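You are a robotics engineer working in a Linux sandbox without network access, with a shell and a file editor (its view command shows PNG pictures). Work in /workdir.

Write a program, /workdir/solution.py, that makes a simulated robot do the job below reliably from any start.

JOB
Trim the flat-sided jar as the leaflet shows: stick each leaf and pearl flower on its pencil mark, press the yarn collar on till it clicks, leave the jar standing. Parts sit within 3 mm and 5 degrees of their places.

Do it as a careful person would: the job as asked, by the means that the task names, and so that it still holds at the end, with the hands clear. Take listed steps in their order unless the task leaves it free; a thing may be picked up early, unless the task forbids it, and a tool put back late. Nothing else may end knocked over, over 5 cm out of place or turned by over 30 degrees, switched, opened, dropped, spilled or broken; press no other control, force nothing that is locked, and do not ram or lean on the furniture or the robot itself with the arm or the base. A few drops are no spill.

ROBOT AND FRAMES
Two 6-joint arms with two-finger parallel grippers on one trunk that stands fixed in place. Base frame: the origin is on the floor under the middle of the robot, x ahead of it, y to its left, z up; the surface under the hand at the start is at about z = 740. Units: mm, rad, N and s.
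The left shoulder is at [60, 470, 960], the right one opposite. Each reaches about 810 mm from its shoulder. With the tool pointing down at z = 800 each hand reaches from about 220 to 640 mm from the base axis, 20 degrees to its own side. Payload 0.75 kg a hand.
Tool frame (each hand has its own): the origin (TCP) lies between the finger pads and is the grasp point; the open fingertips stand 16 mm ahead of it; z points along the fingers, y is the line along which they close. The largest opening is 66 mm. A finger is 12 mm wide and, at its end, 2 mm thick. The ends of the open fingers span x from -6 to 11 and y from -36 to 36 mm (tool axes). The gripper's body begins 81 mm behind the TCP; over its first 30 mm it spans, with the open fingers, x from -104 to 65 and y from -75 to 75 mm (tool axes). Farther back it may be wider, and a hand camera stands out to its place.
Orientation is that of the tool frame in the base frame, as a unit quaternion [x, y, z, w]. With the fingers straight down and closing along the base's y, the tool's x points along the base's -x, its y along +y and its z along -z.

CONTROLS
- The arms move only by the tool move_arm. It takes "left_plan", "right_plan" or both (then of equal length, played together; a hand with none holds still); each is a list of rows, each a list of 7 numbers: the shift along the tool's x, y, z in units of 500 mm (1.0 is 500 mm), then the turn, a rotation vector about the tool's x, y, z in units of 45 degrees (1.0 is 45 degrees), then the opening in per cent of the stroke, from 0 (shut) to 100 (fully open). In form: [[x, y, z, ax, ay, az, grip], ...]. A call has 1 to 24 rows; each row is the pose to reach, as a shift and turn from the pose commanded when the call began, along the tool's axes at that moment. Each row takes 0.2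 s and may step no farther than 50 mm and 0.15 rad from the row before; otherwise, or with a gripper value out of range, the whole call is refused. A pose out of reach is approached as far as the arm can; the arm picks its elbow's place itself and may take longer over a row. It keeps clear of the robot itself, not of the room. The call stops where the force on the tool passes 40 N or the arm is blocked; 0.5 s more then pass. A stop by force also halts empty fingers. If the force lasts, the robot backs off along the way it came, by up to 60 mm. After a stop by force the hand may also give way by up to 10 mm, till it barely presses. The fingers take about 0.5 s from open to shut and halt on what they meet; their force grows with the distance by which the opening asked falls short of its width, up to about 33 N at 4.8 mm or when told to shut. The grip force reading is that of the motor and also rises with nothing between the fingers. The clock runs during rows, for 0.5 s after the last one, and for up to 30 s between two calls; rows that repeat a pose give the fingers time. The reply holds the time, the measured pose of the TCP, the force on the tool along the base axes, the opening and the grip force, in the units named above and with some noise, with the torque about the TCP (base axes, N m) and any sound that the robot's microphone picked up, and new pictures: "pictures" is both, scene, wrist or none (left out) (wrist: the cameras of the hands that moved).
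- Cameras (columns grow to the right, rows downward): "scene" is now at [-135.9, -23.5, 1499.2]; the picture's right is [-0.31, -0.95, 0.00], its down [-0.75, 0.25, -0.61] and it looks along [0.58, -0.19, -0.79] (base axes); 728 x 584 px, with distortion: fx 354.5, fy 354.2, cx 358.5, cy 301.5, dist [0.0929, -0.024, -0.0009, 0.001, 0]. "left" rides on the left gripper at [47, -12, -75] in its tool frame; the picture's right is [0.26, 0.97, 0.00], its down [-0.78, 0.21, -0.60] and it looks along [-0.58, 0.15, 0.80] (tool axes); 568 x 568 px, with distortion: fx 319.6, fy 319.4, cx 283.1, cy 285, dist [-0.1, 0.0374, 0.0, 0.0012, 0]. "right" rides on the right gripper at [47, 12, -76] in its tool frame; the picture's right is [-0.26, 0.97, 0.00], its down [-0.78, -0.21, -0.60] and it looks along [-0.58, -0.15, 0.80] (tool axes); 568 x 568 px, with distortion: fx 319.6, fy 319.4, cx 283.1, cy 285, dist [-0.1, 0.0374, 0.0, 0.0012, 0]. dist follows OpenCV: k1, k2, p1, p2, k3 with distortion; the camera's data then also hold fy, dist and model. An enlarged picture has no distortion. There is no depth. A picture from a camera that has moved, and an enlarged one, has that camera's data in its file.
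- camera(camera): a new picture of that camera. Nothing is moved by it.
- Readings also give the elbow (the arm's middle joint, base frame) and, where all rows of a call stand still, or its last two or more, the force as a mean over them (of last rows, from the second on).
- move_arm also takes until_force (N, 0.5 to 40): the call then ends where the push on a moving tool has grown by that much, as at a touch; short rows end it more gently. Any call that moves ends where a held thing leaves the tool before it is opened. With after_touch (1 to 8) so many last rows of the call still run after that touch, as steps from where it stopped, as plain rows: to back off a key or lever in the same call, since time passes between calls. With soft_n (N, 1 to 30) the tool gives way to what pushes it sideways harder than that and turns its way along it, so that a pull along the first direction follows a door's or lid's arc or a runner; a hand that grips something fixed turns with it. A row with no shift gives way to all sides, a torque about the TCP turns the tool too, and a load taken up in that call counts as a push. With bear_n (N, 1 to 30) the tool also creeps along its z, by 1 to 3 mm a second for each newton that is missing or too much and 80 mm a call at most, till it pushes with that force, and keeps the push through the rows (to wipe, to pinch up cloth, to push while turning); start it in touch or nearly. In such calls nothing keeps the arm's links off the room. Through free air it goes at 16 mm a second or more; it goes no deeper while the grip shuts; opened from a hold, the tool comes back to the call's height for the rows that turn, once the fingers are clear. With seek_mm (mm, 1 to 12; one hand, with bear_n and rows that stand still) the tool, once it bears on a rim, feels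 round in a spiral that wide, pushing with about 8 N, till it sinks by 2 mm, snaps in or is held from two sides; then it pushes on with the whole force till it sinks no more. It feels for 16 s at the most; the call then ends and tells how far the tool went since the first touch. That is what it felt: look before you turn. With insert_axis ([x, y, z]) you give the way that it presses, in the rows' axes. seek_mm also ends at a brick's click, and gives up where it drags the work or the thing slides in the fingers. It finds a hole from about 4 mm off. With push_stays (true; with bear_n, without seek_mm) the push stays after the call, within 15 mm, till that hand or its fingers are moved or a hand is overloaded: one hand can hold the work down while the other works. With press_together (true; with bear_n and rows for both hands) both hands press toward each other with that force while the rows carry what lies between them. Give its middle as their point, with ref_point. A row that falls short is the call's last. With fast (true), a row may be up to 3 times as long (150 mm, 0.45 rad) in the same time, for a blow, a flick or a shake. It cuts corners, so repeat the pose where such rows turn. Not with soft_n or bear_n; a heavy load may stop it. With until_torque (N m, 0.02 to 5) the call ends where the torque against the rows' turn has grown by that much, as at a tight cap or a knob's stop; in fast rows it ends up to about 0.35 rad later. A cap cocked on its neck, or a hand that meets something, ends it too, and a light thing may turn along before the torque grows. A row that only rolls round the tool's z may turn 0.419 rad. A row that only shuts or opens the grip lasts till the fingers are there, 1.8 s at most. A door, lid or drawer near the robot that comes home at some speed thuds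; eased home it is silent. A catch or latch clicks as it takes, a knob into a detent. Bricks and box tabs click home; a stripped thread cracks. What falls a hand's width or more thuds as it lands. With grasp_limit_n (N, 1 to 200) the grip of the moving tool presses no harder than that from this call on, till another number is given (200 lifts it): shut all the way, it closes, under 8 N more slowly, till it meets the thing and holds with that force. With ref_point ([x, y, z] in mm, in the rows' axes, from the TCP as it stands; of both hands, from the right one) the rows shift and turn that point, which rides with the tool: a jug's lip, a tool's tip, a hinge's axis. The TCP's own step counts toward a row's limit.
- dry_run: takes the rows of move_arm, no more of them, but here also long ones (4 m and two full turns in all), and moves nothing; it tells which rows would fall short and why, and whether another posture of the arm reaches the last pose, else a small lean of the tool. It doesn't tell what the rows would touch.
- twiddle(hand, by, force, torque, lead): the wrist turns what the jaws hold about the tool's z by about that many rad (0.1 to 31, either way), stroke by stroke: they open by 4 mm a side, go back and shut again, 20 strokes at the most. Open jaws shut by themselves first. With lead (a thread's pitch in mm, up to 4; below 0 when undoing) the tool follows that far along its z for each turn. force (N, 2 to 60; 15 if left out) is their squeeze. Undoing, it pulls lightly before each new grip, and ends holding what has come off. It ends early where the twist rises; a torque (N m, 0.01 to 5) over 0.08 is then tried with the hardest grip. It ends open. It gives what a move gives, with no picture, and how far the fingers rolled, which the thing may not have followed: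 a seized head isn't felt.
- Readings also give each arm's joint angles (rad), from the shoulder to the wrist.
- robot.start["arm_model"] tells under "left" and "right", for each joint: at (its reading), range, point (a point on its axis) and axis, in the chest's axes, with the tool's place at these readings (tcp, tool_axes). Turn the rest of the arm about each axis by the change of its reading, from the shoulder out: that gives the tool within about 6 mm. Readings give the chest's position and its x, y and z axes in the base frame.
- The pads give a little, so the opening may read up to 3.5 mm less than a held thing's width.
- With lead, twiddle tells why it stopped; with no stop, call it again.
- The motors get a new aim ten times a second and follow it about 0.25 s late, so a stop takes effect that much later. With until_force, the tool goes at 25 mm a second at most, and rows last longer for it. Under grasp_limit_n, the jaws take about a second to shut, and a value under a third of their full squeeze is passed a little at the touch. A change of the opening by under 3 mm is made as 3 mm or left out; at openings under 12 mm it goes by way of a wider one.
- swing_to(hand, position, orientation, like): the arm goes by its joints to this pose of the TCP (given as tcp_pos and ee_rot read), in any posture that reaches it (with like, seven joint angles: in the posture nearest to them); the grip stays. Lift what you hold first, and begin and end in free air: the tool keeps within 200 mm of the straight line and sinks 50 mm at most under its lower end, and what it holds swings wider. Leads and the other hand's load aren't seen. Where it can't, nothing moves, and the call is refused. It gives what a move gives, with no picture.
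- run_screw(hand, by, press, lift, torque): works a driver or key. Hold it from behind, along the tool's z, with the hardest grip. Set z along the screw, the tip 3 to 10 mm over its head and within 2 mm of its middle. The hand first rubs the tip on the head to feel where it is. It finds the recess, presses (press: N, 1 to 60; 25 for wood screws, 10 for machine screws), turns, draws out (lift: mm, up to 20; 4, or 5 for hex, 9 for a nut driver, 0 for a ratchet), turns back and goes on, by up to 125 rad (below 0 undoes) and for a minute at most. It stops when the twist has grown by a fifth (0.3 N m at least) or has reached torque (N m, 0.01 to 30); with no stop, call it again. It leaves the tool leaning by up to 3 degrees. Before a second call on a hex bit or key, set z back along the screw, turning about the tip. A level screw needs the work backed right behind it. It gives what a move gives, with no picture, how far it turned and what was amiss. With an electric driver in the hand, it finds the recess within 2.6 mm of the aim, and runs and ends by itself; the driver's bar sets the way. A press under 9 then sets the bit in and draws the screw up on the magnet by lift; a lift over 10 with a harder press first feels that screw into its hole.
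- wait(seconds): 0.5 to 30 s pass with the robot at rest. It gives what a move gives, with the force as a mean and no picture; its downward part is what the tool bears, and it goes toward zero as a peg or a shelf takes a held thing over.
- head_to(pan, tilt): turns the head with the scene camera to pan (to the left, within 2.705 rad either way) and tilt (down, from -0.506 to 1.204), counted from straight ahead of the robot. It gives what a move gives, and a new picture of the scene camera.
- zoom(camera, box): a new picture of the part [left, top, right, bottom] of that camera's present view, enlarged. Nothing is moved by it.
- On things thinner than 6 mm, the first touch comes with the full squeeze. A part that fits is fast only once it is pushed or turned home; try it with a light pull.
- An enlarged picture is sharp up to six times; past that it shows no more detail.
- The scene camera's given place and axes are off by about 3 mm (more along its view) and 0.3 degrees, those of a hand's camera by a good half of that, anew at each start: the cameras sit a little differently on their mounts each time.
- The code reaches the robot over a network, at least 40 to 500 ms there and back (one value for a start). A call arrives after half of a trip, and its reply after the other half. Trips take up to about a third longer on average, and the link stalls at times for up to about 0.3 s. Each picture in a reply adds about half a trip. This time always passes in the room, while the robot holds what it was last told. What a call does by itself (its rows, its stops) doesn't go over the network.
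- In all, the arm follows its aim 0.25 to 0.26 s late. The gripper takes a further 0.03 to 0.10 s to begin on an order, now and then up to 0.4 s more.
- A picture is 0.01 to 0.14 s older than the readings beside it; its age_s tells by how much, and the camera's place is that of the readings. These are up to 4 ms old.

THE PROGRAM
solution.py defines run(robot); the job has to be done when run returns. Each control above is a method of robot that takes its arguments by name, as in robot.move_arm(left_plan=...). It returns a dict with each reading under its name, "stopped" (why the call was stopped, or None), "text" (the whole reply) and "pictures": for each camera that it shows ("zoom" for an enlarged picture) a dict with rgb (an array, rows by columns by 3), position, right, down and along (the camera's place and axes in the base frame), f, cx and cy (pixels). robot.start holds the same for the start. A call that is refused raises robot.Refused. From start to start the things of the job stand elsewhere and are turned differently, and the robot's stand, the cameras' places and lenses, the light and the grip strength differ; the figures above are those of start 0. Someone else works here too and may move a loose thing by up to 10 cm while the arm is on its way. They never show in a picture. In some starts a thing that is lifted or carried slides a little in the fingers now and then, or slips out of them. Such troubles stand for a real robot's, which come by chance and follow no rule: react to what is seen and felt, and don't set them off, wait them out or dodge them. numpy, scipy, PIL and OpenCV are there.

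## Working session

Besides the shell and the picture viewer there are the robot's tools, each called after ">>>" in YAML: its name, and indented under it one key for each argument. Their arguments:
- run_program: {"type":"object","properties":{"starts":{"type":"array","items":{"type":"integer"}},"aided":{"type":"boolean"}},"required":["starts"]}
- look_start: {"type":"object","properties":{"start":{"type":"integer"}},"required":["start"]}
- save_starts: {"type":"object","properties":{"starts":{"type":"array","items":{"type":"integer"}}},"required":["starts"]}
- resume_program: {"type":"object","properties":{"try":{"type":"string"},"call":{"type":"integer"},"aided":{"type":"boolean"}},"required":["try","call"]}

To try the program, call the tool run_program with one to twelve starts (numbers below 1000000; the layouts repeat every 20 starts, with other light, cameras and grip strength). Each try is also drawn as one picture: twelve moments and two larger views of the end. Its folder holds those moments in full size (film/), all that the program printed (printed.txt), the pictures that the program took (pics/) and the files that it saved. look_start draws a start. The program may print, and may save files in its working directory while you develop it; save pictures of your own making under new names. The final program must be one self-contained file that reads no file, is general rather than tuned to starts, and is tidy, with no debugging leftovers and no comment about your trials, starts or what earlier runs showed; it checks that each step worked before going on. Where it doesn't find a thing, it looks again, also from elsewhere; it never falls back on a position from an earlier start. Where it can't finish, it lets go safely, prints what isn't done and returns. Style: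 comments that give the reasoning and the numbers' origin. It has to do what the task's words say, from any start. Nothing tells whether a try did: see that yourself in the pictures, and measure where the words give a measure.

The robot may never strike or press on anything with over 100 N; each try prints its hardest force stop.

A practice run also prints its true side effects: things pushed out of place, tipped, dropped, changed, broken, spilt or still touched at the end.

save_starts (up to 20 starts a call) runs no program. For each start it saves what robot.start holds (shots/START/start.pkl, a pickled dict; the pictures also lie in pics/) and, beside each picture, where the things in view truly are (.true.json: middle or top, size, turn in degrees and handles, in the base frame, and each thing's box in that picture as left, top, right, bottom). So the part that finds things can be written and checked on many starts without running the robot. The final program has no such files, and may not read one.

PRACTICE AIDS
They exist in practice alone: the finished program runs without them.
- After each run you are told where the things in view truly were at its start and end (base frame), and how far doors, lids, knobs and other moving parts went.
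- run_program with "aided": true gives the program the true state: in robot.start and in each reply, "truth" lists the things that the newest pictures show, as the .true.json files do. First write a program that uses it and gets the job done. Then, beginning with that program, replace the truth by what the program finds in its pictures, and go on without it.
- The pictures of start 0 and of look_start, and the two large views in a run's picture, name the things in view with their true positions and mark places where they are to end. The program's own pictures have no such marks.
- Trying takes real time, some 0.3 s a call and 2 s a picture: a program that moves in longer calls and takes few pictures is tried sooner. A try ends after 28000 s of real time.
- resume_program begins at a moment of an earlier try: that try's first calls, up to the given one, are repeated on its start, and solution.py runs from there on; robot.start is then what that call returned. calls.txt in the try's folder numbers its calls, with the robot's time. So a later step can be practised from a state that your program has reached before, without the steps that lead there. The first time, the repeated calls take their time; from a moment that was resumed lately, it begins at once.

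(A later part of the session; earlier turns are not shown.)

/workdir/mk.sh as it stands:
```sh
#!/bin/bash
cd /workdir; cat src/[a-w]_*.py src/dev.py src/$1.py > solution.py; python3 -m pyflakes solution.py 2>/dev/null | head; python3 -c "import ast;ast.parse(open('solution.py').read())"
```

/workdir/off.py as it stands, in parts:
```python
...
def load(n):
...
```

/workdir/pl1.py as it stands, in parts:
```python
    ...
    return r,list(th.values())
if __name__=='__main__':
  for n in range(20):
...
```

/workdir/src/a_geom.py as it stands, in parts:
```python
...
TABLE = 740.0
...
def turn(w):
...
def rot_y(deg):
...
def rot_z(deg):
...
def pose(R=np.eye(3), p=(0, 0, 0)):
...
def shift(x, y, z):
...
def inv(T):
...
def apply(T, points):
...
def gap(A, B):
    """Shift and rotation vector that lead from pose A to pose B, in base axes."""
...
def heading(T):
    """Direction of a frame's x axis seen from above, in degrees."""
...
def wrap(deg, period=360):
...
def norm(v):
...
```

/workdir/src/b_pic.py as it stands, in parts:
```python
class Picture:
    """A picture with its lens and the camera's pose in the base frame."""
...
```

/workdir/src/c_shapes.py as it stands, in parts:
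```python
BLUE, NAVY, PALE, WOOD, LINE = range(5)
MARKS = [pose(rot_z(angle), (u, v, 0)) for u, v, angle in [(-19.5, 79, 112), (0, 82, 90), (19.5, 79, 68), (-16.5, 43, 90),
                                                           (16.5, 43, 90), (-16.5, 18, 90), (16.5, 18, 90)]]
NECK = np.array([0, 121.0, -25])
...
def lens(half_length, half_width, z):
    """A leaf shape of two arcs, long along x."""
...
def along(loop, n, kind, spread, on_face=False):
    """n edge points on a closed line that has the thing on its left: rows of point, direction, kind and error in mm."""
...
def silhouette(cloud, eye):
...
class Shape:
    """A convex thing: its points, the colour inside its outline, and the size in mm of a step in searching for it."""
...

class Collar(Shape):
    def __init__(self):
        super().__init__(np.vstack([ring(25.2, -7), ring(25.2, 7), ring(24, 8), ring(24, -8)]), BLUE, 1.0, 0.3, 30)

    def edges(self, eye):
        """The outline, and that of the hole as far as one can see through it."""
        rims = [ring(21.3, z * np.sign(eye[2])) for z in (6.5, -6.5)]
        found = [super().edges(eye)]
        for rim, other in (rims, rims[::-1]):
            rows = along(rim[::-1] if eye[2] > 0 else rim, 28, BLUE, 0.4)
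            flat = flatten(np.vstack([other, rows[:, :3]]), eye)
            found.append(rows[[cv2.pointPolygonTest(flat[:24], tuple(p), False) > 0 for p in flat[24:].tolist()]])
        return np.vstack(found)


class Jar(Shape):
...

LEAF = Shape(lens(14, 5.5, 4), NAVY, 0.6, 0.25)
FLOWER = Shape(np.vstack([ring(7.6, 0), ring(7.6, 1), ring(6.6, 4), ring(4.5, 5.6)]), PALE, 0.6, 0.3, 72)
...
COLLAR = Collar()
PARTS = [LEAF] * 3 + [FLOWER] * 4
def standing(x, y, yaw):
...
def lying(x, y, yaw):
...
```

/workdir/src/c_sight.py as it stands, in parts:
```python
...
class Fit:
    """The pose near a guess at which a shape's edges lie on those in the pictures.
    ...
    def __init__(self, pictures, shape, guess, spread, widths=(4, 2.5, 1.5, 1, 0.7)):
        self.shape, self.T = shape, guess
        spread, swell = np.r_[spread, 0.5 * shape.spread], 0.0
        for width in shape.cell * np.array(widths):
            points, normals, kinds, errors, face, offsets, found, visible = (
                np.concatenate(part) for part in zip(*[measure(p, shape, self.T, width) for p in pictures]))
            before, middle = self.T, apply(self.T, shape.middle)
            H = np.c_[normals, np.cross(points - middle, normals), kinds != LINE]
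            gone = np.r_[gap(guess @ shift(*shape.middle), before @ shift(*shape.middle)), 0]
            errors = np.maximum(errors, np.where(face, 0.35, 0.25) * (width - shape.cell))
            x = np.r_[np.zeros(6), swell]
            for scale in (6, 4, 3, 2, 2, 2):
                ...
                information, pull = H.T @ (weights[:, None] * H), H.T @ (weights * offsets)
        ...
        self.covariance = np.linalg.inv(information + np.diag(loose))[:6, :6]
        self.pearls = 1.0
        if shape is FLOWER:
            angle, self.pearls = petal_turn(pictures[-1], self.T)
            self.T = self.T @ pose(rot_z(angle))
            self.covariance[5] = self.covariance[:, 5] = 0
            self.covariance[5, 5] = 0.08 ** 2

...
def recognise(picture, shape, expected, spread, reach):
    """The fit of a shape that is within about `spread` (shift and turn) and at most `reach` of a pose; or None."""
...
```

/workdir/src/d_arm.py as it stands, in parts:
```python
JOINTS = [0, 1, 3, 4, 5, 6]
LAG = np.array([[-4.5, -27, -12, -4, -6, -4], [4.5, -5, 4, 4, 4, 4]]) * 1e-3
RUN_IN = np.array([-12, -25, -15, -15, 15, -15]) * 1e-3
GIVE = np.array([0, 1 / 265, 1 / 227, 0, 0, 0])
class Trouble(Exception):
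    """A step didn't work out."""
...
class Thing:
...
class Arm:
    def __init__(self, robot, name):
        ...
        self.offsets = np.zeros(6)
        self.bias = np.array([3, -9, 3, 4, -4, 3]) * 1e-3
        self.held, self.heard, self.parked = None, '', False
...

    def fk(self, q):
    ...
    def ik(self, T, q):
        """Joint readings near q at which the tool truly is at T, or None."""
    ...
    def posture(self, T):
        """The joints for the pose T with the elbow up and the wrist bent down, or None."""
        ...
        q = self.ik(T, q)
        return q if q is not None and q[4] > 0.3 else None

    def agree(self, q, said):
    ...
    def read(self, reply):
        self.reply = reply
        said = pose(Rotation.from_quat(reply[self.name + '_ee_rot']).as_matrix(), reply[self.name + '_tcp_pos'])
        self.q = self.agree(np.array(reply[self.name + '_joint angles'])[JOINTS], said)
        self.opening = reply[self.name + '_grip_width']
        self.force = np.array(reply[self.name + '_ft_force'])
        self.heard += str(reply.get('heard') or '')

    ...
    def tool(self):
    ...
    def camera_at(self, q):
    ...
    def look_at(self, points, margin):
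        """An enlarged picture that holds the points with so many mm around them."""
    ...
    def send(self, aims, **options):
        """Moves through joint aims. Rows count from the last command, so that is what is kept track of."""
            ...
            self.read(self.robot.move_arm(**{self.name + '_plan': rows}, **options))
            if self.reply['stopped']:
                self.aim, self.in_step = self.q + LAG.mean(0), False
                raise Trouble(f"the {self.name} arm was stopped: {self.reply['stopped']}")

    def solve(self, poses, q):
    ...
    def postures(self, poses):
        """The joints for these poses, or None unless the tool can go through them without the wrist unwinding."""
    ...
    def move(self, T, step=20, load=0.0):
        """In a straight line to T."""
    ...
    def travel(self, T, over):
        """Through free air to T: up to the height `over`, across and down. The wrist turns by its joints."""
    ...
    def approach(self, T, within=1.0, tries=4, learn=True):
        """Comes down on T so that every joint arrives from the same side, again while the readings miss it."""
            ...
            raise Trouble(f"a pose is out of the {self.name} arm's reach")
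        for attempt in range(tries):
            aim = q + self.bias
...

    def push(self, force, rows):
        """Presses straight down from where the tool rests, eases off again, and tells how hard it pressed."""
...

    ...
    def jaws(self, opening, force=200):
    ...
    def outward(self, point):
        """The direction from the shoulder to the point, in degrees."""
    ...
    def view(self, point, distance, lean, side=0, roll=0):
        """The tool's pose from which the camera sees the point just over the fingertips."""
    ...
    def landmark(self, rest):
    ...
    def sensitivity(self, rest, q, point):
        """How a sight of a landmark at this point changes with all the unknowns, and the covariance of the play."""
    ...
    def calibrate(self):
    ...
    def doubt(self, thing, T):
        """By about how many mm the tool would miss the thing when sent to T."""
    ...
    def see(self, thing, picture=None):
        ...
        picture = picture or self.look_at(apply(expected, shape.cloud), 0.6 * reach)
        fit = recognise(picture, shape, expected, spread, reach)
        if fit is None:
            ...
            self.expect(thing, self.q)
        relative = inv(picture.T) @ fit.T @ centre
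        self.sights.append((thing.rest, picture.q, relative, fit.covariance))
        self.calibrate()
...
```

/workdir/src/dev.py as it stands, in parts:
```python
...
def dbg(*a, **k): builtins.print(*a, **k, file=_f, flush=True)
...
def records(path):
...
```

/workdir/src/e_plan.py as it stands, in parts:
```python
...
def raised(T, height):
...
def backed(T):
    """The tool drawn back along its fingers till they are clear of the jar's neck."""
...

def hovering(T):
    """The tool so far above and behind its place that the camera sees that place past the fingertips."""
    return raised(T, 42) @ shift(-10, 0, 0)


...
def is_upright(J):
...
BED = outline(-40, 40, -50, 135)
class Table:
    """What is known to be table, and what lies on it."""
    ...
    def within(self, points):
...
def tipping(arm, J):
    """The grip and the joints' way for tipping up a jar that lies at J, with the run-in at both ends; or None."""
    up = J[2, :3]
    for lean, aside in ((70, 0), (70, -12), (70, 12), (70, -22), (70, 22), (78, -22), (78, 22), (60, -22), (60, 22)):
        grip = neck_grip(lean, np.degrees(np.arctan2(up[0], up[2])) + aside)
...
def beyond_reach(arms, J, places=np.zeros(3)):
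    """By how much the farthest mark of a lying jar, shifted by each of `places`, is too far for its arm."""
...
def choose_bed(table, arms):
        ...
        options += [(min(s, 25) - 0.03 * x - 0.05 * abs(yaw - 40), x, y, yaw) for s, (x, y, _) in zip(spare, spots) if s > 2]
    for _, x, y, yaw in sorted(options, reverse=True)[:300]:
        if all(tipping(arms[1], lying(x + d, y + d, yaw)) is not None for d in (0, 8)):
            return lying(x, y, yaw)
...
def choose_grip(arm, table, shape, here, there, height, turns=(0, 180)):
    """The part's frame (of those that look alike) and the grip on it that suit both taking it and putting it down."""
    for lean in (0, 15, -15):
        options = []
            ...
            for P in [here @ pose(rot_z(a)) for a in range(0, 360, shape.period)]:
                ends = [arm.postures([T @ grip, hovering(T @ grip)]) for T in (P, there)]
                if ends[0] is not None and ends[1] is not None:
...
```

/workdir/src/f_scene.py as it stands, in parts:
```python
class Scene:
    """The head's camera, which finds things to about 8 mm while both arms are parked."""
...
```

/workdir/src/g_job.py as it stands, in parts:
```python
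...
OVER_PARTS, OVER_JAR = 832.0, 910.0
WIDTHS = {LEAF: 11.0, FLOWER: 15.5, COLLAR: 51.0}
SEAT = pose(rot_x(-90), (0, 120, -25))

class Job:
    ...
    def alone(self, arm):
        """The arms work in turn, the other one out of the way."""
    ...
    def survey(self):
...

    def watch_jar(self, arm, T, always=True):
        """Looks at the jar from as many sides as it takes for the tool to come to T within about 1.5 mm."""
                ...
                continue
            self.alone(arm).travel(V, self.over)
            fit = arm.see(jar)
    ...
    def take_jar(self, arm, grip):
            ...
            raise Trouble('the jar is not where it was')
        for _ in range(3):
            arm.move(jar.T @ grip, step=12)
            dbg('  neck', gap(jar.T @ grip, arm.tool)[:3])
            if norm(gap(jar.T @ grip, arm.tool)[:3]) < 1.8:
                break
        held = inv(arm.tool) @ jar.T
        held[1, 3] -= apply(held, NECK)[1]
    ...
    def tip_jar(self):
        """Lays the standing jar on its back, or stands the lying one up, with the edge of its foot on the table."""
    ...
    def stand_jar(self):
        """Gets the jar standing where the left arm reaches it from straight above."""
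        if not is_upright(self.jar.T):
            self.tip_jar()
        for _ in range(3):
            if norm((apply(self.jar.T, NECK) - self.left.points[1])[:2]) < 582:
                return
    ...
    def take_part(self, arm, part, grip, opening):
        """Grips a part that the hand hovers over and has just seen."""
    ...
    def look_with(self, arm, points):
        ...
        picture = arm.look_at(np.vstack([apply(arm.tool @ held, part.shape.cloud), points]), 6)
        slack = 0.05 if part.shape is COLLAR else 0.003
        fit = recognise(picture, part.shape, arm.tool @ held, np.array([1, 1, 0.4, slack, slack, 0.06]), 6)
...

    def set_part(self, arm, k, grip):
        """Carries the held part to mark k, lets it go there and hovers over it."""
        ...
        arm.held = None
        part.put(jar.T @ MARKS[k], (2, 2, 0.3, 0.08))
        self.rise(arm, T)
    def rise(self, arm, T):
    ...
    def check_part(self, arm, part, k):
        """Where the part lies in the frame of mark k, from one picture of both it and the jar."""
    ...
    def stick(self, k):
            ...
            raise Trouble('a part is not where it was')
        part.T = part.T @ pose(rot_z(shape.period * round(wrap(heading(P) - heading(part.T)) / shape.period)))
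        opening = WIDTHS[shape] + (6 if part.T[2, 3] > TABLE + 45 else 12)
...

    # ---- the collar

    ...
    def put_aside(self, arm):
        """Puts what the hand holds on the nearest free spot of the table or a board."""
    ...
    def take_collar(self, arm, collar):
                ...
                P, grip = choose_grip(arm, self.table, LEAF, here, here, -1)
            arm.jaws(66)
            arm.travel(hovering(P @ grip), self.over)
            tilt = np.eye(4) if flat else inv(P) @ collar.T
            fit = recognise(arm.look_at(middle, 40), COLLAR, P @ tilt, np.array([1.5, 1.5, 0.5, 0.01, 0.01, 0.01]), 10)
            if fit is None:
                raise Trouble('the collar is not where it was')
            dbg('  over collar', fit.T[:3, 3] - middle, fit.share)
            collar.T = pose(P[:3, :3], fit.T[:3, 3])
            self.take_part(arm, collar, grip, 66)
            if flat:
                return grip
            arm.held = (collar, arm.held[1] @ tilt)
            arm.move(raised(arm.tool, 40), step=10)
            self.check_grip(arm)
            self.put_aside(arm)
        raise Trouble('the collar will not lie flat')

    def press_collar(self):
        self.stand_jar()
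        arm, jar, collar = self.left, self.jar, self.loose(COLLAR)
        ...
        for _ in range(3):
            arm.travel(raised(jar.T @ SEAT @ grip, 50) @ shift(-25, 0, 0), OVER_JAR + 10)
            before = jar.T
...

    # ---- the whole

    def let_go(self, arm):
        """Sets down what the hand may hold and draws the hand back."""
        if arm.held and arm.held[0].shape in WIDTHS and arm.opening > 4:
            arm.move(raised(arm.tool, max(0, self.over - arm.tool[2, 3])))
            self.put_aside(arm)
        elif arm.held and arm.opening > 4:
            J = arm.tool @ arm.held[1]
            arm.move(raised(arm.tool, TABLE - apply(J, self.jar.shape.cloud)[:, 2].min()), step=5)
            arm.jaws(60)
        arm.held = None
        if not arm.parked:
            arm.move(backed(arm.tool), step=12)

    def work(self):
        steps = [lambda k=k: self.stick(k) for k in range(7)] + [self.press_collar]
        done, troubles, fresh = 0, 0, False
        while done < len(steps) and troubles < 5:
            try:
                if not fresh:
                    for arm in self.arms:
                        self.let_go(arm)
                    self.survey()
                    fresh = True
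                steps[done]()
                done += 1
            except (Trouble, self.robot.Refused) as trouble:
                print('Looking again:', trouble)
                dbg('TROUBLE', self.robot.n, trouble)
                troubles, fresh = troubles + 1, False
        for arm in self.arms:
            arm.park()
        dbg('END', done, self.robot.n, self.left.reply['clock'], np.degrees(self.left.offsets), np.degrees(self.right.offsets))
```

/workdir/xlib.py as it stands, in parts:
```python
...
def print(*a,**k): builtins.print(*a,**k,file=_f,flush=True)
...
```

```bash
cd /workdir; python3 - <<'E'
from off import *
for i,(n,k,r) in enumerate(records('runs/019_start0')):
    if r and 'out of reach' in r.get('text',''): print(i,[l for l in r['text'].split('\n') if 'out of reach' in l])
    if i in (421,453): print([l for l in r['text'].split('\n') if not any(l.startswith(s) for s in ('left_','right_','chest','head'))])
E
python3 - <<'E'
import re
def sub(f,a,b,n=1):
    s=open(f).read(); assert s.count(a)>=1,(f,a); open(f,'w').write(s.replace(a,b) if n==0 else s.replace(a,b,n))
f='/workdir/src/d_arm.py'
sub(f,"RUN_IN = np.array([-12, -25, -15, -15, 15, -15]) * 1e-3","RUN_IN = np.array([-12, -10, -15, -15, 10, -15]) * 1e-3\nBODY = np.array([(-104, 15, -100), (-104, -15, -100), (0, 75, -60), (0, -75, -60)])")
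sub(f,"np.array([3, -9, 3, 4, -4, 3]) * 1e-3","np.array([1, -5, -4, 3, -1, 1]) * 1e-3")
sub(f,"""        return q if q is not None and q[4] > 0.3 else None
""","""        if q is None or q[4] < 0.3 or (apply(self.fk(q)[0], BODY) < [196, np.inf, 836]).all(1).any():
            return None
        return q
""")
sub(f,"""            if self.reply['stopped']:
                self.aim, self.in_step = self.q + LAG.mean(0), False
                raise Trouble(f"the {self.name} arm was stopped: {self.reply['stopped']}")
""","""            if self.reply['stopped'] or 'out of reach' in self.reply['text']:
                self.aim, self.in_step = self.q + LAG.mean(0), False
                raise Trouble(f"the {self.name} arm fell short: {self.reply['stopped'] or 'out of reach'}")
""")
s=open(f).read(); a=s.index("        for attempt in range(tries):"); b=s.index("    def push(")
s=s[:a]+"""        J = self.fk(q + self.offsets)[1]
        up = np.linalg.solve(J, [0, 0, 7, 0, 0, 0])
        for attempt in range(tries):
            aim = q + self.bias
            before = aim + 2 * up + RUN_IN - 0.7 * (LAG[1] - LAG[0]) * (RUN_IN < 0)
            lift = [self.aim + 2 * up] if self.tool[2, 3] < T[2, 3] + 8 else [(self.aim + before) / 2]
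            self.send(lift + [before, before, aim + 2 * up + RUN_IN / 2, aim + 2 * up, aim + up, aim + up / 3, aim])
            miss = gap(T, self.tool)
            dbg('   approach', miss[:3], np.degrees(miss[3:]), np.round(self.bias * 1e3, 1), self.force)
            if learn:
                self.bias -= 0.4 * np.linalg.solve(J, np.clip(miss, -2.5, 2.5) * [1, 1, 1, 0, 0, 1])
            if max(norm(miss[:2]), abs(miss[2])) < within * (1 + 0.2 * attempt):
                break
        return miss

"""+s[b:]
s=s.replace("""        relative = inv(picture.T) @ fit.T @ centre
""","""        relative = inv(picture.T) @ fit.T @ centre
""")
open(f,'w').write(s)
f='/workdir/src/c_shapes.py'
sub(f,"class Collar(Shape):",'''class Leaf(Shape):
    def __init__(self):
        super().__init__(np.vstack([lens(13.9, 5.4, 4), lens(13.9, 5.4, 0.3)]), NAVY, 0.6, 0.25)

    def edges(self, eye):
        """The glossy wall mirrors what is around it, unless it is seen from the side."""
        return along(silhouette(self.cloud[:24 if eye[2] > 0.72 * norm(eye) else 48], eye), 48, NAVY, self.spread)


class Collar(Shape):''')
sub(f,"LEAF = Shape(lens(14, 5.5, 4), NAVY, 0.6, 0.25)","LEAF = Leaf()")
f='/workdir/src/c_sight.py'
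sub(f,"""        self.pearls = 1.0
""","""        self.pearls = 1.0
        if shape in PARTS:
            ray = self.T[:3, 3] - pictures[-1].T[:3, 3]
            self.covariance[:3, :3] += np.outer(ray, ray) * 0.05 ** 2
""")
sub(f,"0.08 ** 2","0.02 ** 2")
f='/workdir/src/e_plan.py'
sub(f,"for d in (0, 8)):","for d in (-10, 0, 8)):")
E
cat > t_bed.py <<'E'
from off import *
for n in range(20):
    r,th=load(n); arms=[Arm(r,'left'),Arm(r,'right')]
    g=lambda s:[t for t in th if s in t['name']]
    B=[pose(rot_z(g(s)[0]['turn']+90*0),(*g(s)[0]['centre'][:2],740)) if g(s) else None for s in('leaf board','flower board')]
    print(n,[k for k in g('leaf board')[0]] if n==0 else '')
    break
E
python3 t_bed.py; ls t_*.py pl*.py; head -3 starts.txt | cut -c1-600
```

```text
417 ["right hand out of reach, approached as far as the arm can: row 3 (row 3: the arm would meet the robot's body; short by 6.0 mm and 0.0 rad)"]
['clock: 656.2', "right joints allow a turn about the tool's z of: [5.061, -0.873]", 'stopped in row 14 (right hand): the held thing left the tool; the commanded pose is now the measured one']
['clock: 714.2', "left joints allow a turn about the tool's z of: [0.698, -5.236]"]
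pl1.py
t_bed.py
t_leaf.py
t_smoke.py
--- 0 [338.5, 99.2, 1001.8] [288.2, -205.1, 1113.3] [-0.318, 0.911] [0.0, -0.1, 959.9] [-135.9  -23.5 1499.2]
    flat-sided jar [455.0, -100.0, 804.0] [76.0, 50.0, 129.0] -90.0 0 [740.0, 869.0]
    glitter leaf [326.0, 132.0, 772.0] [28.0, 11.0, 4.0] -92.0 0 [770.0, 774.0]Traceback (most recent call last):
  File "/workdir/t_bed.py", line 5, in <module>
    B=[pose(rot_z(g(s)[0]['turn']+90*0),(*g(s)[0]['centre'][:2],740)) if g(s) else None for s in('leaf board','flower board')]
                  ~~~~~~~^^^^^^^^
KeyError: 'turn'
```

```bash
cd /workdir; cp -r src old/src_019; python3 - <<'E'
def sub(f,a,b):
    s=open(f).read(); assert s.count(a)==1,(f,a,s.count(a)); open(f,'w').write(s.replace(a,b))
def cut(f,a,b,new):
    s=open(f).read(); i=s.index(a); j=s.index(b,i) if b else len(s); open(f,'w').write(s[:i]+new+s[j:])
f='/workdir/src/d_arm.py'
cut(f,"        relative = inv(picture.T) @ fit.T @ centre\n",None,'''        self.sights.append((thing.rest, picture.q, inv(picture.T) @ fit.T @ centre, fit.covariance))
        self.locate(thing)
        picture.T = self.camera_at(picture.q)
        return fit

    def locate(self, thing):
        """Brings the calibration up to date, and the thing's pose. The newest sight, which must be of this thing,
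        also tells of the play that the arm has in its present posture."""
        self.calibrate()
        _, q, relative, covariance = self.sights[-1]
        middle = self.landmark(thing.rest)
        play = self.sensitivity(thing.rest, q, middle[:3, 3])[1]
        local = play @ np.linalg.solve(play + covariance, gap(middle, self.camera_at(q) @ relative))
        thing.T = pose(turn([0, 0, local[5]]) @ middle[:3, :3], middle[:3, 3] + local[:3]) @ shift(*-thing.shape.middle)


''')
f='/workdir/src/g_job.py'
sub(f,'''            if norm(gap(jar.T @ grip, arm.tool)[:3]) < 1.8:
                break
''','''            if norm(gap(jar.T @ grip, arm.tool)[:3]) < 2:
                break
        if norm(gap(jar.T @ grip, arm.tool)[:3]) > 5:
            raise Trouble("the hand does not get to the jar's neck")
''')
cut(f,"        slack = 0.05 if part.shape is COLLAR","    def set_part",'''        if part.shape is not FLOWER:
            slack = 0.05 if part.shape is COLLAR else 0.003
            fit = recognise(picture, part.shape, arm.tool @ held, np.array([1, 1, 0.4, slack, slack, 0.06]), 6)
            slid = gap(arm.tool @ held, fit.T) if fit else np.zeros(6)
            dbg('  in hand', self.robot.n, fit and (slid * [1, 1, 1, 57, 57, 57], round(fit.share, 2)))
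            if norm(slid[:3]) > 2 or (part.shape is LEAF and abs(slid[5]) > 0.06):
                arm.held = (part, inv(arm.tool) @ fit.T)
        picture.hide(apply(arm.tool @ arm.held[1], part.shape.cloud * 1.15))
        return picture

''')
sub(f,"(2, 2, 0.3, 0.08))","(3, 3, 0.3, 0.15))")
cut(f,"        part.T = part.T @ pose(rot_z(shape.period","    # ---- the collar",'''        level = LEVELS[abs(LEVELS - part.T[2, 3]).argmin()]
        dbg('  level', part.T[2, 3])
        rest.prior[2, 3], rest.spread[2] = level + shape.middle[2], 0.4
        arm.locate(part)
        part.T = part.T @ pose(rot_z(shape.period * round(wrap(heading(P) - heading(part.T)) / shape.period)))
        room = 7 if level == LEVELS[-1] else 14
        for attempt in range(4):
            self.take_part(arm, part, grip, WIDTHS[shape] + room)
            self.set_part(arm, k, grip)
            off, room = self.check_part(arm, part, k), 7
            if norm(off[:2, 3]) < 1.7 + 0.2 * attempt and abs(heading(off)) < 2.8 + 0.3 * attempt:
                break
        else:
            raise Trouble('a part will not lie on its mark')
        top = part.T @ shift(0, 0, shape.cloud[:, 2].max()) @ grip
        arm.jaws(0)
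        arm.approach(raised(top, 0.7), within=1.3)
        pressed, T = arm.push(12, 5)
        dbg('  pressed', self.robot.n, pressed, gap(top, T)[:3], arm.heard)
        self.rise(arm, top)
        off = self.check_part(arm, part, k)
        if pressed < 6 or abs(gap(top, T)[2]) > 3.5:
            raise Trouble('a part was not pressed on')
        jar.shape.stuck[k] = MARKS[k] @ off
        self.table.things.remove(part)

    def check_trim(self):
        """With the jar standing, a part that did not stick has fallen off."""
        jar, missing = self.jar, set(self.jar.shape.stuck)
        for arm in self.arms[::-1]:
            for V in self.jar_views(arm)[:3]:
                self.alone(arm).travel(V, OVER_JAR)
                picture = arm.look_at(apply(jar.T, jar.shape.cloud), 20)
                fit = arm.see(jar, picture)
                if fit is None:
                    raise Trouble('the jar is not where it was')
                if not fit.face_shown:
                    continue
                fits = {k: Fit([picture], PARTS[k], jar.T @ jar.shape.stuck[k], [1, 1, 1, 0.02, 0.02, 0.02], (3, 2, 1, 0.7))
                        for k in missing}
                dbg('  trim', self.robot.n, [(k, round(f.share, 2), round(f.pearls, 2)) for k, f in fits.items()])
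                missing = {k for k in missing if not fits[k].good}
                if not missing:
                    return
        for k in missing:
            del jar.shape.stuck[k]
        raise Trouble('a part has come off the jar')

''')
sub(f,"SEAT = pose(","LEVELS = TABLE + np.array([0, 18, 30, 50])\nSEAT = pose(")
cut(f,"    def watch_jar(","            self.alone(arm).travel(V, self.over)",'''    def jar_views(self, arm):
        """Poses in the arm's reach from which its camera sees the jar, the marked side first."""
        jar = self.jar
        middle = apply(jar.T, jar.shape.middle)
        if is_upright(jar.T):
            face = wrap(np.degrees(np.arctan2(-jar.T[1, 2], -jar.T[0, 2])) - arm.outward(middle))
            near = np.clip(face, -90, 90)
            views = [(240, 40, near, 0), (240, 35, near * 0.4, 0), (230, 22, near * 0.7, 55), (230, 22, near * 0.7, -55),
                     (240, 30, 0, 0), (260, 45, 0, 0), (240, 30, -near * 0.4, 0)]
        else:
            views = [(250, 20, 0, 0), (210, 25, 0, 55), (210, 25, 0, -55), (180, 10, 0, 0), (230, 35, 40, 0), (230, 35, -40, 0)]
        return [V for V in (arm.view(middle, *view) for view in views) if arm.posture(V) is not None]

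    def watch_jar(self, arm, T, always=True):
        """Looks at the jar from as many sides as it takes for the tool to come to T within about 1.5 mm."""
        jar, seen, missed = self.jar, 0, 0
        for V in self.jar_views(arm):
            if (seen or not always) and arm.doubt(jar, T) < 1.7:
                return
''')
cut(f,"        if not is_upright(self.jar.T):\n            self.tip_jar()\n        for _ in range(3):","        for _ in range(3):",'''        if not is_upright(self.jar.T):
            self.tip_jar()
        self.check_trim()
''')
cut(f,"        arm.jaws(66)\n        arm.held = None\n        arm.move(raised(T, 45), step=10)","    # ---- the whole",'''        arm.jaws(66)
        arm.held = None
        arm.move(raised(T, 22), step=8)
        if not arm.heard:
            arm.jaws(45)
            arm.approach(raised(T, 12), within=1.5, learn=False)
            for force in (20, 26, 31):
                if not arm.heard:
                    pressed, at = arm.push(force, 3)
                    dbg('  rim push', force, pressed, gap(T, at)[:3], arm.heard)
        self.collar_on = bool(arm.heard)
        arm.move(raised(T, 50), step=10)
        self.table.things.remove(collar)
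        fit = recognise(arm.look_at(apply(jar.T, NECK), 50), COLLAR, jar.T @ SEAT, np.array([2, 2, 2, 0.05, 0.05, 0.01]), 10)
        dbg('  seated', self.robot.n, fit and (gap(jar.T @ SEAT, fit.T), fit.share))
        if not self.collar_on:
            raise Trouble('the collar did not click')

''')
cut(f,"    def let_go(",None,'''    def let_go(self, arm):
        """Sets down what the hand may hold and draws the hand back."""
        if arm.held and arm.held[0].shape in WIDTHS and arm.opening > 4:
            arm.move(raised(arm.tool, max(0, self.over - arm.tool[2, 3])))
            self.put_aside(arm)
        elif arm.held and arm.opening > 4:
            taken = self.jar.T @ inv(arm.held[1])
            if norm(gap(taken, arm.tool)[:3]) > 8:
                arm.move(raised(arm.tool, 15))
                arm.move(raised(taken, arm.tool[2, 3] - taken[2, 3] if is_upright(arm.tool @ arm.held[1]) else 15))
                arm.move(taken, step=5)
            arm.jaws(60)
        arm.held = None
        if not arm.parked and arm.tool[2, 3] < self.over:
            T = backed(arm.tool)
            arm.move(T if arm.posture(T) is not None else raised(arm.tool, 30), step=12)

    def left_to_do(self):
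        names = ['leaf'] * 3 + ['flower'] * 4
        return ([f'{name} {k + 1}' for k, name in enumerate(names) if self.jar is None or k not in self.jar.shape.stuck]
                + ['the collar'] * (not self.collar_on))

    def work(self):
        """Does the next step till none is left. After any trouble the hands are cleared and all is looked for anew."""
        troubles, fresh = [], False
        while self.left_to_do() and troubles.count(self.left_to_do()) < 5 and len(troubles) < 15:
            try:
                if not fresh:
                    for arm in self.arms:
                        self.let_go(arm)
                    self.survey()
                    fresh = True
                bare = [k for k in range(7) if k not in self.jar.shape.stuck]
                self.stick(bare[0]) if bare else self.press_collar()
            except (Trouble, self.robot.Refused) as trouble:
                print('Looking again:', trouble)
                dbg('TROUBLE', self.robot.n, trouble)
                troubles.append(self.left_to_do())
                fresh = False
        for arm in self.arms:
            for clear in (lambda: self.let_go(arm), arm.park):
                try:
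                    clear()
                except (Trouble, self.robot.Refused) as trouble:
                    print('While clearing the hands:', trouble)
        print('Not done: ' + ', '.join(self.left_to_do()) if self.left_to_do() else 'The jar is trimmed.')
        dbg('END', self.robot.n, self.left.reply['clock'], np.degrees(self.left.offsets), np.degrees(self.right.offsets))


''')
E
cat > mock.py <<'E'
# kinematic mock: perfect sight, to find reach problems.  python3 mock.py [layouts] 
from off import *
import re,traceback
def layout(n):
    txt=open('/workdir/starts.txt').read().split('--- ')[1+n]; out=[]
    for l in txt.split('\n')[1:]:
        m=re.match(r'\s+(.*?) \[(.*?)\] \[(.*?)\] (\S+) (\S+)',l)
        if m: out.append((m[1],np.array(eval(m[2])),float(m[4]),float(m[5])))
    return out
class World:
    Refused=RuntimeError
    def __init__(s,n,rng=None):
        r,_=load(n); s.start=r.start; s.n=0; L=layout(n); s.log=[]
        s.k={a:Arm(r,a) for a in('left','right')}; s.cmd={a:s.k[a].fk(s.k[a].q)[0] for a in s.k}; s.open={a:66 for a in s.k}; s.held={}
        s.things=[]; s.boards=[]
        for name,c,yaw,tilt in L:
            if 'jar' in name and 'leaflet' not in name: s.jar=Thing(Jar(),standing(c[0],c[1],yaw),[1]*4)
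            elif 'board' in name: s.boards.append(pose(rot_z(yaw),(c[0],c[1],740)))
            elif 'leaflet' in name: s.leaflet=(c,yaw)
            elif 'collar' in name: s.things.append(Thing(COLLAR,pose(rot_z(yaw)@rot_y(tilt),c),[1]*4))
            elif 'leaf' in name: s.things.append(Thing(LEAF,pose(rot_z(yaw),(c[0],c[1],770)),[1]*4))
            elif 'flower' in name: s.things.append(Thing(FLOWER,pose(rot_z(yaw),(c[0],c[1],770)),[1]*4))
        s.boards.sort(key=lambda B:-B[1,3]); s.pic=Picture(r.start['pictures']['scene']); s.far=0
    def reply(s,**k):
        r=dict(stopped=None,text='',clock=s.n,**k)
        for a,A in s.k.items():
            T=A.fk(A.q)[0]; r.update({a+'_ee_rot':Rotation.from_matrix(T[:3,:3]).as_quat(),a+'_tcp_pos':T[:3,3],a+'_joint angles':np.insert(A.q,2,0),a+'_grip_width':s.open[a],a+'_ft_force':[0,0,15]})
        return r
    def swing_to(s,hand,position,orientation,like):
        s.k[hand].q=np.array(like)[JOINTS]; s.cmd[hand]=s.k[hand].fk(s.k[hand].q)[0]; return s.reply()
    def move_arm(s,left_plan=None,right_plan=None,**o):
        s.n+=1; a='left' if left_plan else 'right'; rows=left_plan or right_plan; A=s.k[a]; C=s.cmd[a]; text=''
        for row in rows:
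            T=C@pose(turn(np.array(row[3:6])*np.pi/4),np.array(row[:3])*500); lim=A.limits; A.limits=lim+[-.03,.03]; q=A.ik(T,A.q); A.limits=lim
            if q is None or (apply(T,BODY)<[186,np.inf,830]).all(1).any(): text='out of reach'; s.log.append(('short',a,T[:3,3].round(),q is None)); break
            A.q=q; s.cmd[a]=T; s.watch(a,T)
        w=rows[-1][6]*.655; T=s.cmd[a]
        if a in s.held:
            t,h=s.held[a]; t.T=T@h
            if w>s.open[a]+1: del s.held[a]; s.release(t)
        elif w<1:
            for t in s.things+[s.jar]:
                if t.shape in PARTS and getattr(t,'on',0): continue
                p=apply(inv(T),apply(t.T,NECK if t is s.jar else t.shape.middle))
                if abs(p[0]-3)<12 and abs(p[1])<s.open[a]/2 and -8<p[2]<16.5 and s.open[a]>5: s.held[a]=(t,inv(T)@t.T); s.open[a]=WIDTHS.get(t.shape,42)-1; break
        if a not in s.held: s.open[a]=w
        r=s.reply(heard='snap'); r['text']=text; return r
    def release(s,t):
        if t is s.jar:
            z=t.T[:3,2]; s.jar.T=standing(*apply(t.T,NECK)[:2],heading(t.T)) if is_upright(t.T) else lying(*t.T[:2,3],heading(t.T))
        elif t.shape is COLLAR: t.T=pose(np.eye(3),(*t.T[:2,3],t.T[2,3] if t.T[2,3]>830 else 766 if t.T[2,3]>762 else 748))
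        else: t.T=pose(rot_z(heading(t.T)),(*t.T[:2,3],LEVELS[abs(LEVELS-t.T[2,3]).argmin()])); t.on=t.T[2,3]>785
    def watch(s,a,T):
        c,yaw=s.leaflet; P=apply(T,[(-104,0,-81),(-104,0,-111),(65,0,-81),(0,75,-81),(0,-75,-81),(0,36,16),(0,-36,16)])
        Q=apply(inv(pose(rot_z(yaw),c)),P); near=(abs(Q[:,0])<200)&(P[:,2]<1010)
        if near.any(): s.far=max(s.far,(150+Q[:,1]-(P[:,2]-873)*.45)[near].max())
def patch(W):
    def true(thing):
        if thing.shape.__class__ is Jar: return W.jar
        return min((t for t in W.things if t.shape is thing.shape),key=lambda t:norm(t.T[:3,3]-thing.T[:3,3]))
    class F: face_shown=True; share=1; good=True; pearls=1
    class P:
        def hide(s,*a): pass
    def see(s,thing,picture=None):
        T=true(thing).T
        if norm(T[:3,3]-thing.T[:3,3])>40: return None
        if thing.shape in PARTS: T=T@pose(rot_z(thing.shape.period*round(wrap(heading(thing.T)-heading(T))/thing.shape.period)))
        thing.T=T; s.seen=getattr(s,'seen',0)+1; return F
    Arm.see=see; Arm.locate=lambda s,t:0; Arm.look_at=lambda s,*a:P(); Arm.find_mount=lambda s:setattr(s,'mount',s.mount.copy())
    Arm.doubt=lambda s,t,T:1.0 if getattr(s,'seen',0)>=3 else 2.5
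    def rec(p,shape,T,*a): f=F(); f.T=T; return f
    globals()['recognise']=rec; globals()['search']=lambda p,sh,g,r:[(1,[t for t in W.things if t.shape is COLLAR][0].T)]
    globals()['Fit']=lambda p,sh,T,*a:rec(p,sh,T)
    Scene.__init__=lambda s,r:setattr(s,'whole',W.pic); Scene.look=lambda s:0; Scene.find_boards=lambda s:W.boards
    Scene.find_jar=lambda s,sh,l:(W.jar.T,True)
    Scene.find_loose=lambda s,tb,j,w,d:[Thing(t.shape,t.T,[1]*4) for t in W.things if not getattr(t,'on',0)]
def trial(n,change=None):
    W=World(n); patch(W); out=[]
    if change: change(W)
    globals()['dbg']=lambda *a,**k:out.append(a) if a[0] in('CARRY','TIP','TROUBLE') else 0
    globals()['print']=lambda *a,**k:0
    J=Job(W)
    try: J.work()
    except Exception: out.append((traceback.format_exc()[-600:],))
    return W,J,out
def report(n,W,J,out,tag=''):
    builtins.print(n,tag,'OK' if not J.left_to_do() else 'FAIL',W.n,'leaflet %.0f'%(W.far-150),apply(W.jar.T,NECK)[:2].round(),round(heading(W.jar.T)),' '.join(a[0][0]+a[2][0] if a[0]=='CARRY' else 'T'+a[3][0] if a[0]=='TIP' else str(a[-1]) for a in out)[:400],W.log[:2],flush=True)
if __name__=='__main__':
    for n in [int(a) for a in sys.argv[1:]] or range(20): report(n,*trial(n))
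E
time python3 mock.py 2>&1 | tail -40
```

```text
  File "<string>", line 258, in park
  File "<string>", line 203, in travel
  File "<string>", line 177, in follow
  File "<string>", line 142, in send
  File "/workdir/mock.py", line 36, in move_arm
    A.q=q; s.cmd[a]=T; s.watch(a,T)
                       ~~~~~~~^^^^^
  File "/workdir/mock.py", line 54, in  []
SURVEY 2 [ 380. -150.  740.] -90.0 True [(1, [310.0, 100.0, 770.0]), (1, [375.0, 93.0, 770.0]), (1, [440.0, 87.0, 770.0]), (2, [377.0, -410.0, 770.0]), (2, [377.0, -485.0, 770.0]), (2, [452.0, -409.0, 770.0]), (2, [452.0, -484.0, 770.0]), (0, [446.0, 201.0, 766.0])]
CARRY 5 right [ 342.57 -144.66  861.  ] 115.0
  neck [-0.69  1.27  1.27]
  carried [ 0.48  4.62 14.78  1.87 -1.35  0.38]
  down [ 2.17 -1.54  1.1   0.17 -0.41 -0.38] [ 0  0 15]
TIP 14 True right
  neck [3.68 3.29 3.62]
  neck [-0.31 -2.    1.39]
  neck [3.67 3.29 3.62]
Looking again: the hand does not get to the jar's neck
TROUBLE 19 the hand does not get to the jar's neck
SURVEY 22 [ 356.2  -168.81  740.  ] 24.62084705993199 True [(1, [310.0, 100.0, 770.0]), (1, [375.0, 93.0, 770.0]), (1, [440.0, 87.0, 770.0]), (2, [377.0, -410.0, 770.0]), (2, [377.0, -485.0, 770.0]), (2, [452.0, -409.0, 770.0]), (2, [452.0, -484.0, 770.0]), (0, [446.0, 201.0, 766.0])]
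TIP 22 True right
  neck [-0.87  1.41  0.81]
  down [-0.03  4.38  5.71  0.66 -0.54  0.08] [ 0  0 15]
STICK 0 31 1
  level 770.0
   approach [ 0.68 -2.67  3.19] [-0.55 -0.21  0.11] [ 1. -5. -4.  3. -1.  1.] [ 0  0 15]
   approach [ 0.42 -1.67  2.18] [-0.55 -0.21  0.07] [ 0.3 -5.4  1.1  3.  -5.7 -0.5] [ 0  0 15]
   approach [ 0.25 -1.    1.31] [-0.55 -0.21  0.04] [-0.3 -5.3  4.6  3.  -9.3 -1.5] [ 0  0 15]
  took 45 10.0 [ 4.64  0.   17.76] [ 0  0 15]
19  FAIL 46 leaflet -150 [285.  -9.] 25 Traceback (most recent call last):
  File "/workdir/mock.py", line 83, in trial
    try: J.work()
         ~~~~~~^^
  File "<string>", line 489, in work
  File "<string>", line 295, in stick
  File "<string>", line 241, in set_part
  File "<string>", line 227, in look_with
  File "<string>", line 189, in recognise
  File "<string>", line 33, in search
AttributeError: 'P' object has no attribute 'T []
real	0m20.936s
user	0m21.244s
sys	0m0.976s
```

```bash
cd /workdir; python3 - <<'E'
s=open('mock.py').read()
s=s.replace("globals()[","off.__dict__[").replace("import re,traceback","import re,traceback,off\nLAG*=0; GIVE*=0")
s=s.replace("s.things=[]; s.boards=[]","s.things=[]; s.boards=[]; s.leaflet=(np.array([2000,0,873.]),-90)")
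s=s.replace("    J=Job(W)\n","    J=Job(W); J.left.bias*=0; J.right.bias*=0\n")
open('mock.py','w').write(s)
E
time python3 mock.py 2>&1 | tail -30 | cut -c1-500
```

```text
0  FAIL 233 leaflet -113 [332.  -8.] 35 Cr Tr Tr Cr a pose is out of the left arm's reach a pose is out of the left arm's reach a pose is out of the left arm's reach a pose is out of the left arm's reach a pose is out of the left arm's reach []
1  OK 175 leaflet -150 [332.  -2.] 30 Cr Tr Tr Cr []
2  FAIL 233 leaflet -150 [368.  -2.] 40 Cr Tr Tr Cr a pose is out of the left arm's reach a pose is out of the left arm's reach a pose is out of the left arm's reach a pose is out of the left arm's reach a pose is out of the left arm's reach []
3  FAIL 116 leaflet -150 [349.  37.] 30 Cr Tr a part is not to be seen a part is not to be seen a part is not to be seen a part is not to be seen a part is not to be seen []
4  FAIL 117 leaflet -150 [338.  31.] 40 Cr Tr a part is not to be seen a part is not to be seen a part is not to be seen a part is not to be seen a part is not to be seen []
5  FAIL 234 leaflet -150 [368.  -2.] 45 Cr Tr Tr Cr a pose is out of the left arm's reach a pose is out of the left arm's reach a pose is out of the left arm's reach a pose is out of the left arm's reach a pose is out of the left arm's reach []
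6  OK 164 leaflet -150 [332.  -2.] 35 Cr Tr Tr Cr []
7  FAIL 230 leaflet -131 [338.  -2.] 35 Cr Tr Tr Cr a pose is out of the left arm's reach a pose is out of the left arm's reach a pose is out of the left arm's reach a pose is out of the left arm's reach a pose is out of the left arm's reach []
8  OK 166 leaflet -150 [332.  -2.] 30 Cr Tr Tr Cr []
9  FAIL 231 leaflet -150 [368.  -2.] 25 Cr Tr Tr Cr a pose is out of the left arm's reach a pose is out of the left arm's reach a pose is out of the left arm's reach a pose is out of the left arm's reach a pose is out of the left arm's reach []
10  FAIL 230 leaflet -150 [368.  -2.] 30 Cr Tr Tr Cr a pose is out of the left arm's reach a pose is out of the left arm's reach a pose is out of the left arm's reach a pose is out of the left arm's reach a pose is out of the left arm's reach []
11  FAIL 119 leaflet -142 [305.  31.] 35 Cr Tr a part is not to be seen a part is not to be seen a part is not to be seen a part is not to be seen a part is not to be seen []
12  FAIL 6 leaflet -150 [448. -44.] 5 there is no room to lay the jar down there is no room to lay the jar down there is no room to lay the jar down there is no room to lay the jar down there is no room to lay the jar down []
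13  FAIL 119 leaflet -124 [295.  25.] 30 Cr Tr a part is not to be seen a part is not to be seen a part is not to be seen a part is not to be seen a part is not to be seen []
14  FAIL 245 leaflet -150 [326. -14.] 30 Cr Tr Tr Cr a pose is out of the left arm's reach a pose is out of the left arm's reach a pose is out of the left arm's reach a pose is out of the left arm's reach a pose is out of the left arm's reach []
15  FAIL 88 leaflet -150 [338.  31.] 40 Cr Tr a part is not to be seen a part is not to be seen a part is not to be seen a part is not to be seen a part is not to be seen []
16  OK 166 leaflet -150 [332.  -2.] 35 Cr Tr Tr Cr []
17  FAIL 245 leaflet -150 [362.  -2.] 40 Cr Tr Tr Cr a pose is out of the left arm's reach a pose is out of the left arm's reach a pose is out of the left arm's reach a pose is out of the left arm's reach a pose is out of the left arm's reach []
18  OK 164 leaflet -150 [332.  -2.] 30 Cr Tr Tr Cr []
19  FAIL 234 leaflet -148 [308. -26.] 25 Cr Tr Tr Cr a pose is out of the left arm's reach a pose is out of the left arm's reach a pose is out of the left arm's reach a pose is out of the left arm's reach a pose is out of the left arm's reach []
real	2m23.452s
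user	2m27.402s
sys	0m2.919s
```

```bash
cd /workdir; python3 - <<'E'
def sub(f,a,b):
    s=open(f).read(); assert s.count(a)==1,(f,a,s.count(a)); open(f,'w').write(s.replace(a,b))
f='src/e_plan.py'
sub(f,'''def hovering(T):
    """The tool so far above and behind its place that the camera sees that place past the fingertips."""
    return raised(T, 42) @ shift(-10, 0, 0)
''','''def hovering(T, shape=None):
    """The tool so far above and behind its place that the camera sees that place past the fingertips, or past
    the collar in them."""
    return raised(T, 50) @ shift(-25, 0, 0) if shape is COLLAR else raised(T, 42) @ shift(-10, 0, 0)
''')
sub(f,"ends = [arm.postures([T @ grip, hovering(T @ grip)]) for T in (P, there)]","ends = [arm.postures([T @ grip, hovering(T @ grip, held)]) for T, held in ((P, None), (there, shape))]")
sub(f,"for lean in (0, 15, -15):","for lean in (0, 15, -15, 30, -30):")
sub('src/g_job.py',"raised(jar.T @ SEAT @ grip, 50) @ shift(-25, 0, 0)","hovering(jar.T @ SEAT @ grip, COLLAR)")
sub('mock.py',"        s.boards.sort(","""        s.boards.sort(key=lambda B:-B[1,3])
        for shape,B,P in((LEAF,s.boards[0],[(35.3,-65),(35.3,0),(35.3,65)]),(FLOWER,s.boards[1],[(-45.6,-45.8),(29.4,-45.8),(-45.6,29.2),(29.4,29.2)])):
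            for p in P:
                T=B@shift(*p,30)
                if not any(t.shape is shape and norm(t.T[:3,3]-T[:3,3])<25 for t in s.things): s.things.append(Thing(shape,T,[1]*4)); s.log.append('added')
        s.boards.sort(""")
E
python3 - <<'E'
from mock import *
W=World(12); print(W.log,[(B[:2,3],heading(B)) for B in W.boards],[(t.shape.kind,t.T[:2,3]) for t in W.things])
arms=[W.k['left'],W.k['right']]; table=Table(W.pic,W.boards); table.things=W.things
places, options = table.places(6), []
for yaw in range(10, 71, 5):
    J = lying(0, 0, yaw)
    spots = places[beyond_reach(arms, J, places) < 0]
    bed = spots[:, None] + apply(J, BED)
    spare = np.min([table.room(bed).min(1), table.within(bed[:, BED[:, 1] < 100]).min(1), -beyond_reach(arms, J, spots)], 0)
    o=[(round(s),x,y,yaw) for s,(x,y,_) in zip(spare,spots) if s>2]
    ok=[a for a in sorted(o,reverse=True)[:150] if all(tipping(arms[1], lying(a[1] + d, a[2] + d, yaw)) is not None for d in (-10,0, 8))]
    print(yaw,len(o),np.array(max(o)) if o else None,len(ok),np.array(ok[:1]))
E
```

```text
[] [(array([430., 366.]), np.float64(-100.0)), (array([ 446., -244.]), np.float64(-114.00000000000001))] [(1, array([360., 343.])), (1, array([424., 331.])), (1, array([488., 320.])), (2, array([ 423., -184.])), (2, array([ 392., -252.])), (2, array([ 492., -215.])), (2, array([ 461., -283.])), (0, array([564., 392.]))]
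10 128 [ 25. 338. -26.  10.] 0 []
15 114 [ 25. 338. -26.  15.] 0 []
20 107 [ 24. 344. -26.  20.] 0 []
25 101 [ 24. 350. -26.  25.] 6 [[  6. 416. -50.  25.]]
30 97 [ 23. 356. -26.  30.] 29 [[ 11. 386. -32.  30.]]
35 112 [ 21. 356. -20.  35.] 41 [[ 12. 398. -38.  35.]]
40 112 [ 18. 368. -20.  40.] 39 [[ 14. 404. -38.  40.]]
45 113 [ 20. 368. -20.  45.] 38 [[ 15. 416. -44.  45.]]
50 128 [ 22. 380. -26.  50.] 24 [[ 16. 434. -56.  50.]]
55 141 [ 25. 380. -26.  55.] 9 [[ 11. 440. -50.  55.]]
60 137 [ 28. 380. -26.  60.] 0 []
65 144 [ 31. 380. -26.  65.] 0 []
70 143 [ 31. 392. -32.  70.] 0 []
```

```bash
cd /workdir; python3 - <<'E'
def sub(f,a,b):
    s=open(f).read(); assert s.count(a)==1,(f,a,s.count(a)); open(f,'w').write(s.replace(a,b))
f='src/e_plan.py'
sub(f,"""                        -beyond_reach(arms, J, spots)], 0)""","""                        -beyond_reach(arms, J, spots),
                        605 - np.linalg.norm((spots + apply(J, NECK) - arms[1].points[1])[:, :2], axis=1)], 0)""")
sub(f,"reverse=True)[:300]","reverse=True)")
sub(f,"(78, -22), (78, 22), ","")
sub('mock.py',"a[0][0]+a[2][0] if","a[0][0]+a[2][0]+str(a[3][:2].round()) if")
sub('mock.py',"    if change: change(W)\n","    if change: change(W)\n    off.__dict__.setdefault('cb0',choose_bed)\n    def cb(*a):\n        t=time.time(); J=off.cb0(*a); out.append(('bed %.0f,%.0f,%.0f %.0fs'%(*J[:2,3],heading(J),time.time()-t),)); return J\n    off.choose_bed=cb\n")
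E
(python3 mock.py 0 1 2 3 4 5 6 7 8 9 > m1.txt 2>&1 &  python3 mock.py 10 11 12 13 14 15 16 17 18 19 > m2.txt 2>&1; wait); cat m1.txt m2.txt | cut -c1-250
```

```text
0  OK 165 leaflet -113 [332.  -8.] 35 bed 368,-92,35 0s Cr[ 382. -112.] Tr Tr Cr[332.  -8.] []
1  OK 175 leaflet -150 [332.  -2.] 30 bed 356,-86,30 0s Cr[ 368. -108.] Tr Tr Cr[332.  -2.] []
2  OK 166 leaflet -150 [368.  -2.] 40 bed 416,-62,40 0s Cr[432. -81.] Tr Tr Cr[368.  -2.] []
3  OK 167 leaflet -150 [368.  -2.] 35 bed 416,-68,35 0s Cr[430. -88.] Tr Tr Cr[368.  -2.] ['added']
4  OK 166 leaflet -150 [368.  -2.] 40 bed 416,-62,40 0s Cr[432. -81.] Tr Tr Cr[368.  -2.] ['added']
5  OK 166 leaflet -150 [368.  -2.] 45 bed 416,-68,45 0s Cr[434. -86.] Tr Tr Cr[368.  -2.] []
6  OK 164 leaflet -150 [332.  -2.] 35 bed 380,-44,35 2s Cr[394. -64.] Tr Tr Cr[332.  -2.] []
7  OK 162 leaflet -131 [338.  -2.] 35 bed 368,-86,35 0s Cr[ 382. -106.] Tr Tr Cr[338.  -2.] []
8  OK 166 leaflet -150 [332.  -2.] 30 bed 356,-80,30 0s Cr[ 368. -102.] Tr Tr Cr[332.  -2.] []
9  OK 167 leaflet -150 [368.  -2.] 35 bed 416,-68,35 0s Cr[430. -88.] Tr Tr Cr[368.  -2.] []
10  OK 164 leaflet -150 [368.  -2.] 35 bed 416,-68,35 0s Cr[430. -88.] Tr Tr Cr[368.  -2.] []
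11  OK 177 leaflet -138 [338.  -2.] 35 bed 374,-68,35 1s Cr[388. -88.] Tr Tr Cr[338.  -2.] ['added']
12  OK 179 leaflet -150 [332.  -2.] 50 bed 428,-50,50 4s Cr[447. -66.] Tr Tr Cr[332.  -2.] []
13  OK 165 leaflet -124 [332.  -2.] 30 bed 356,-80,30 1s Cr[ 368. -102.] Tr Tr Cr[332.  -2.] ['added']
14  OK 178 leaflet -150 [326. -14.] 30 bed 356,-104,30 1s Cr[ 368. -126.] Tr Tr Cr[326. -14.] []
15  OK 164 leaflet -150 [362.  -2.] 40 bed 416,-62,40 0s Cr[432. -81.] Tr Tr Cr[362.  -2.] ['added', 'added']
16  OK 166 leaflet -150 [332.  -2.] 35 bed 368,-68,35 1s Cr[382. -88.] Tr Tr Cr[332.  -2.] []
17  OK 177 leaflet -150 [362.  -2.] 40 bed 416,-62,40 0s Cr[432. -81.] Tr Tr Cr[362.  -2.] []
18  OK 164 leaflet -150 [332.  -2.] 30 bed 362,-68,30 1s Cr[374. -90.] Tr Tr Cr[332.  -2.] []
19  OK 166 leaflet -148 [308. -26.] 25 bed 332,-122,25 0s Cr[ 343. -145.] Tr Tr Cr[308. -26.] []
```

```bash
cd /workdir; ./mk.sh x6; ls runs/019_start0; tail -3 runs/019_start0/calls.txt | cut -c1-200; cat runs/019_start0/printed.txt | head
```

```text
calls.txt
dbg.txt
film
film.png
pics
printed.txt
rec.pkl
solution.py
454 715.8 s move_arm
455 721.3 s move_arm
456 726.5 s move_arm
Looking again: the left hand has not got what it should hold
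Looking again: a part will not lie on its mark
Looking again: the right arm was stopped: stopped in row 14 (right hand): the held thing left the tool; the commanded pose is now the measured one
Looking again: a pose is out of the left arm's reach
Looking again: the way leads out of the left arm's reach
```

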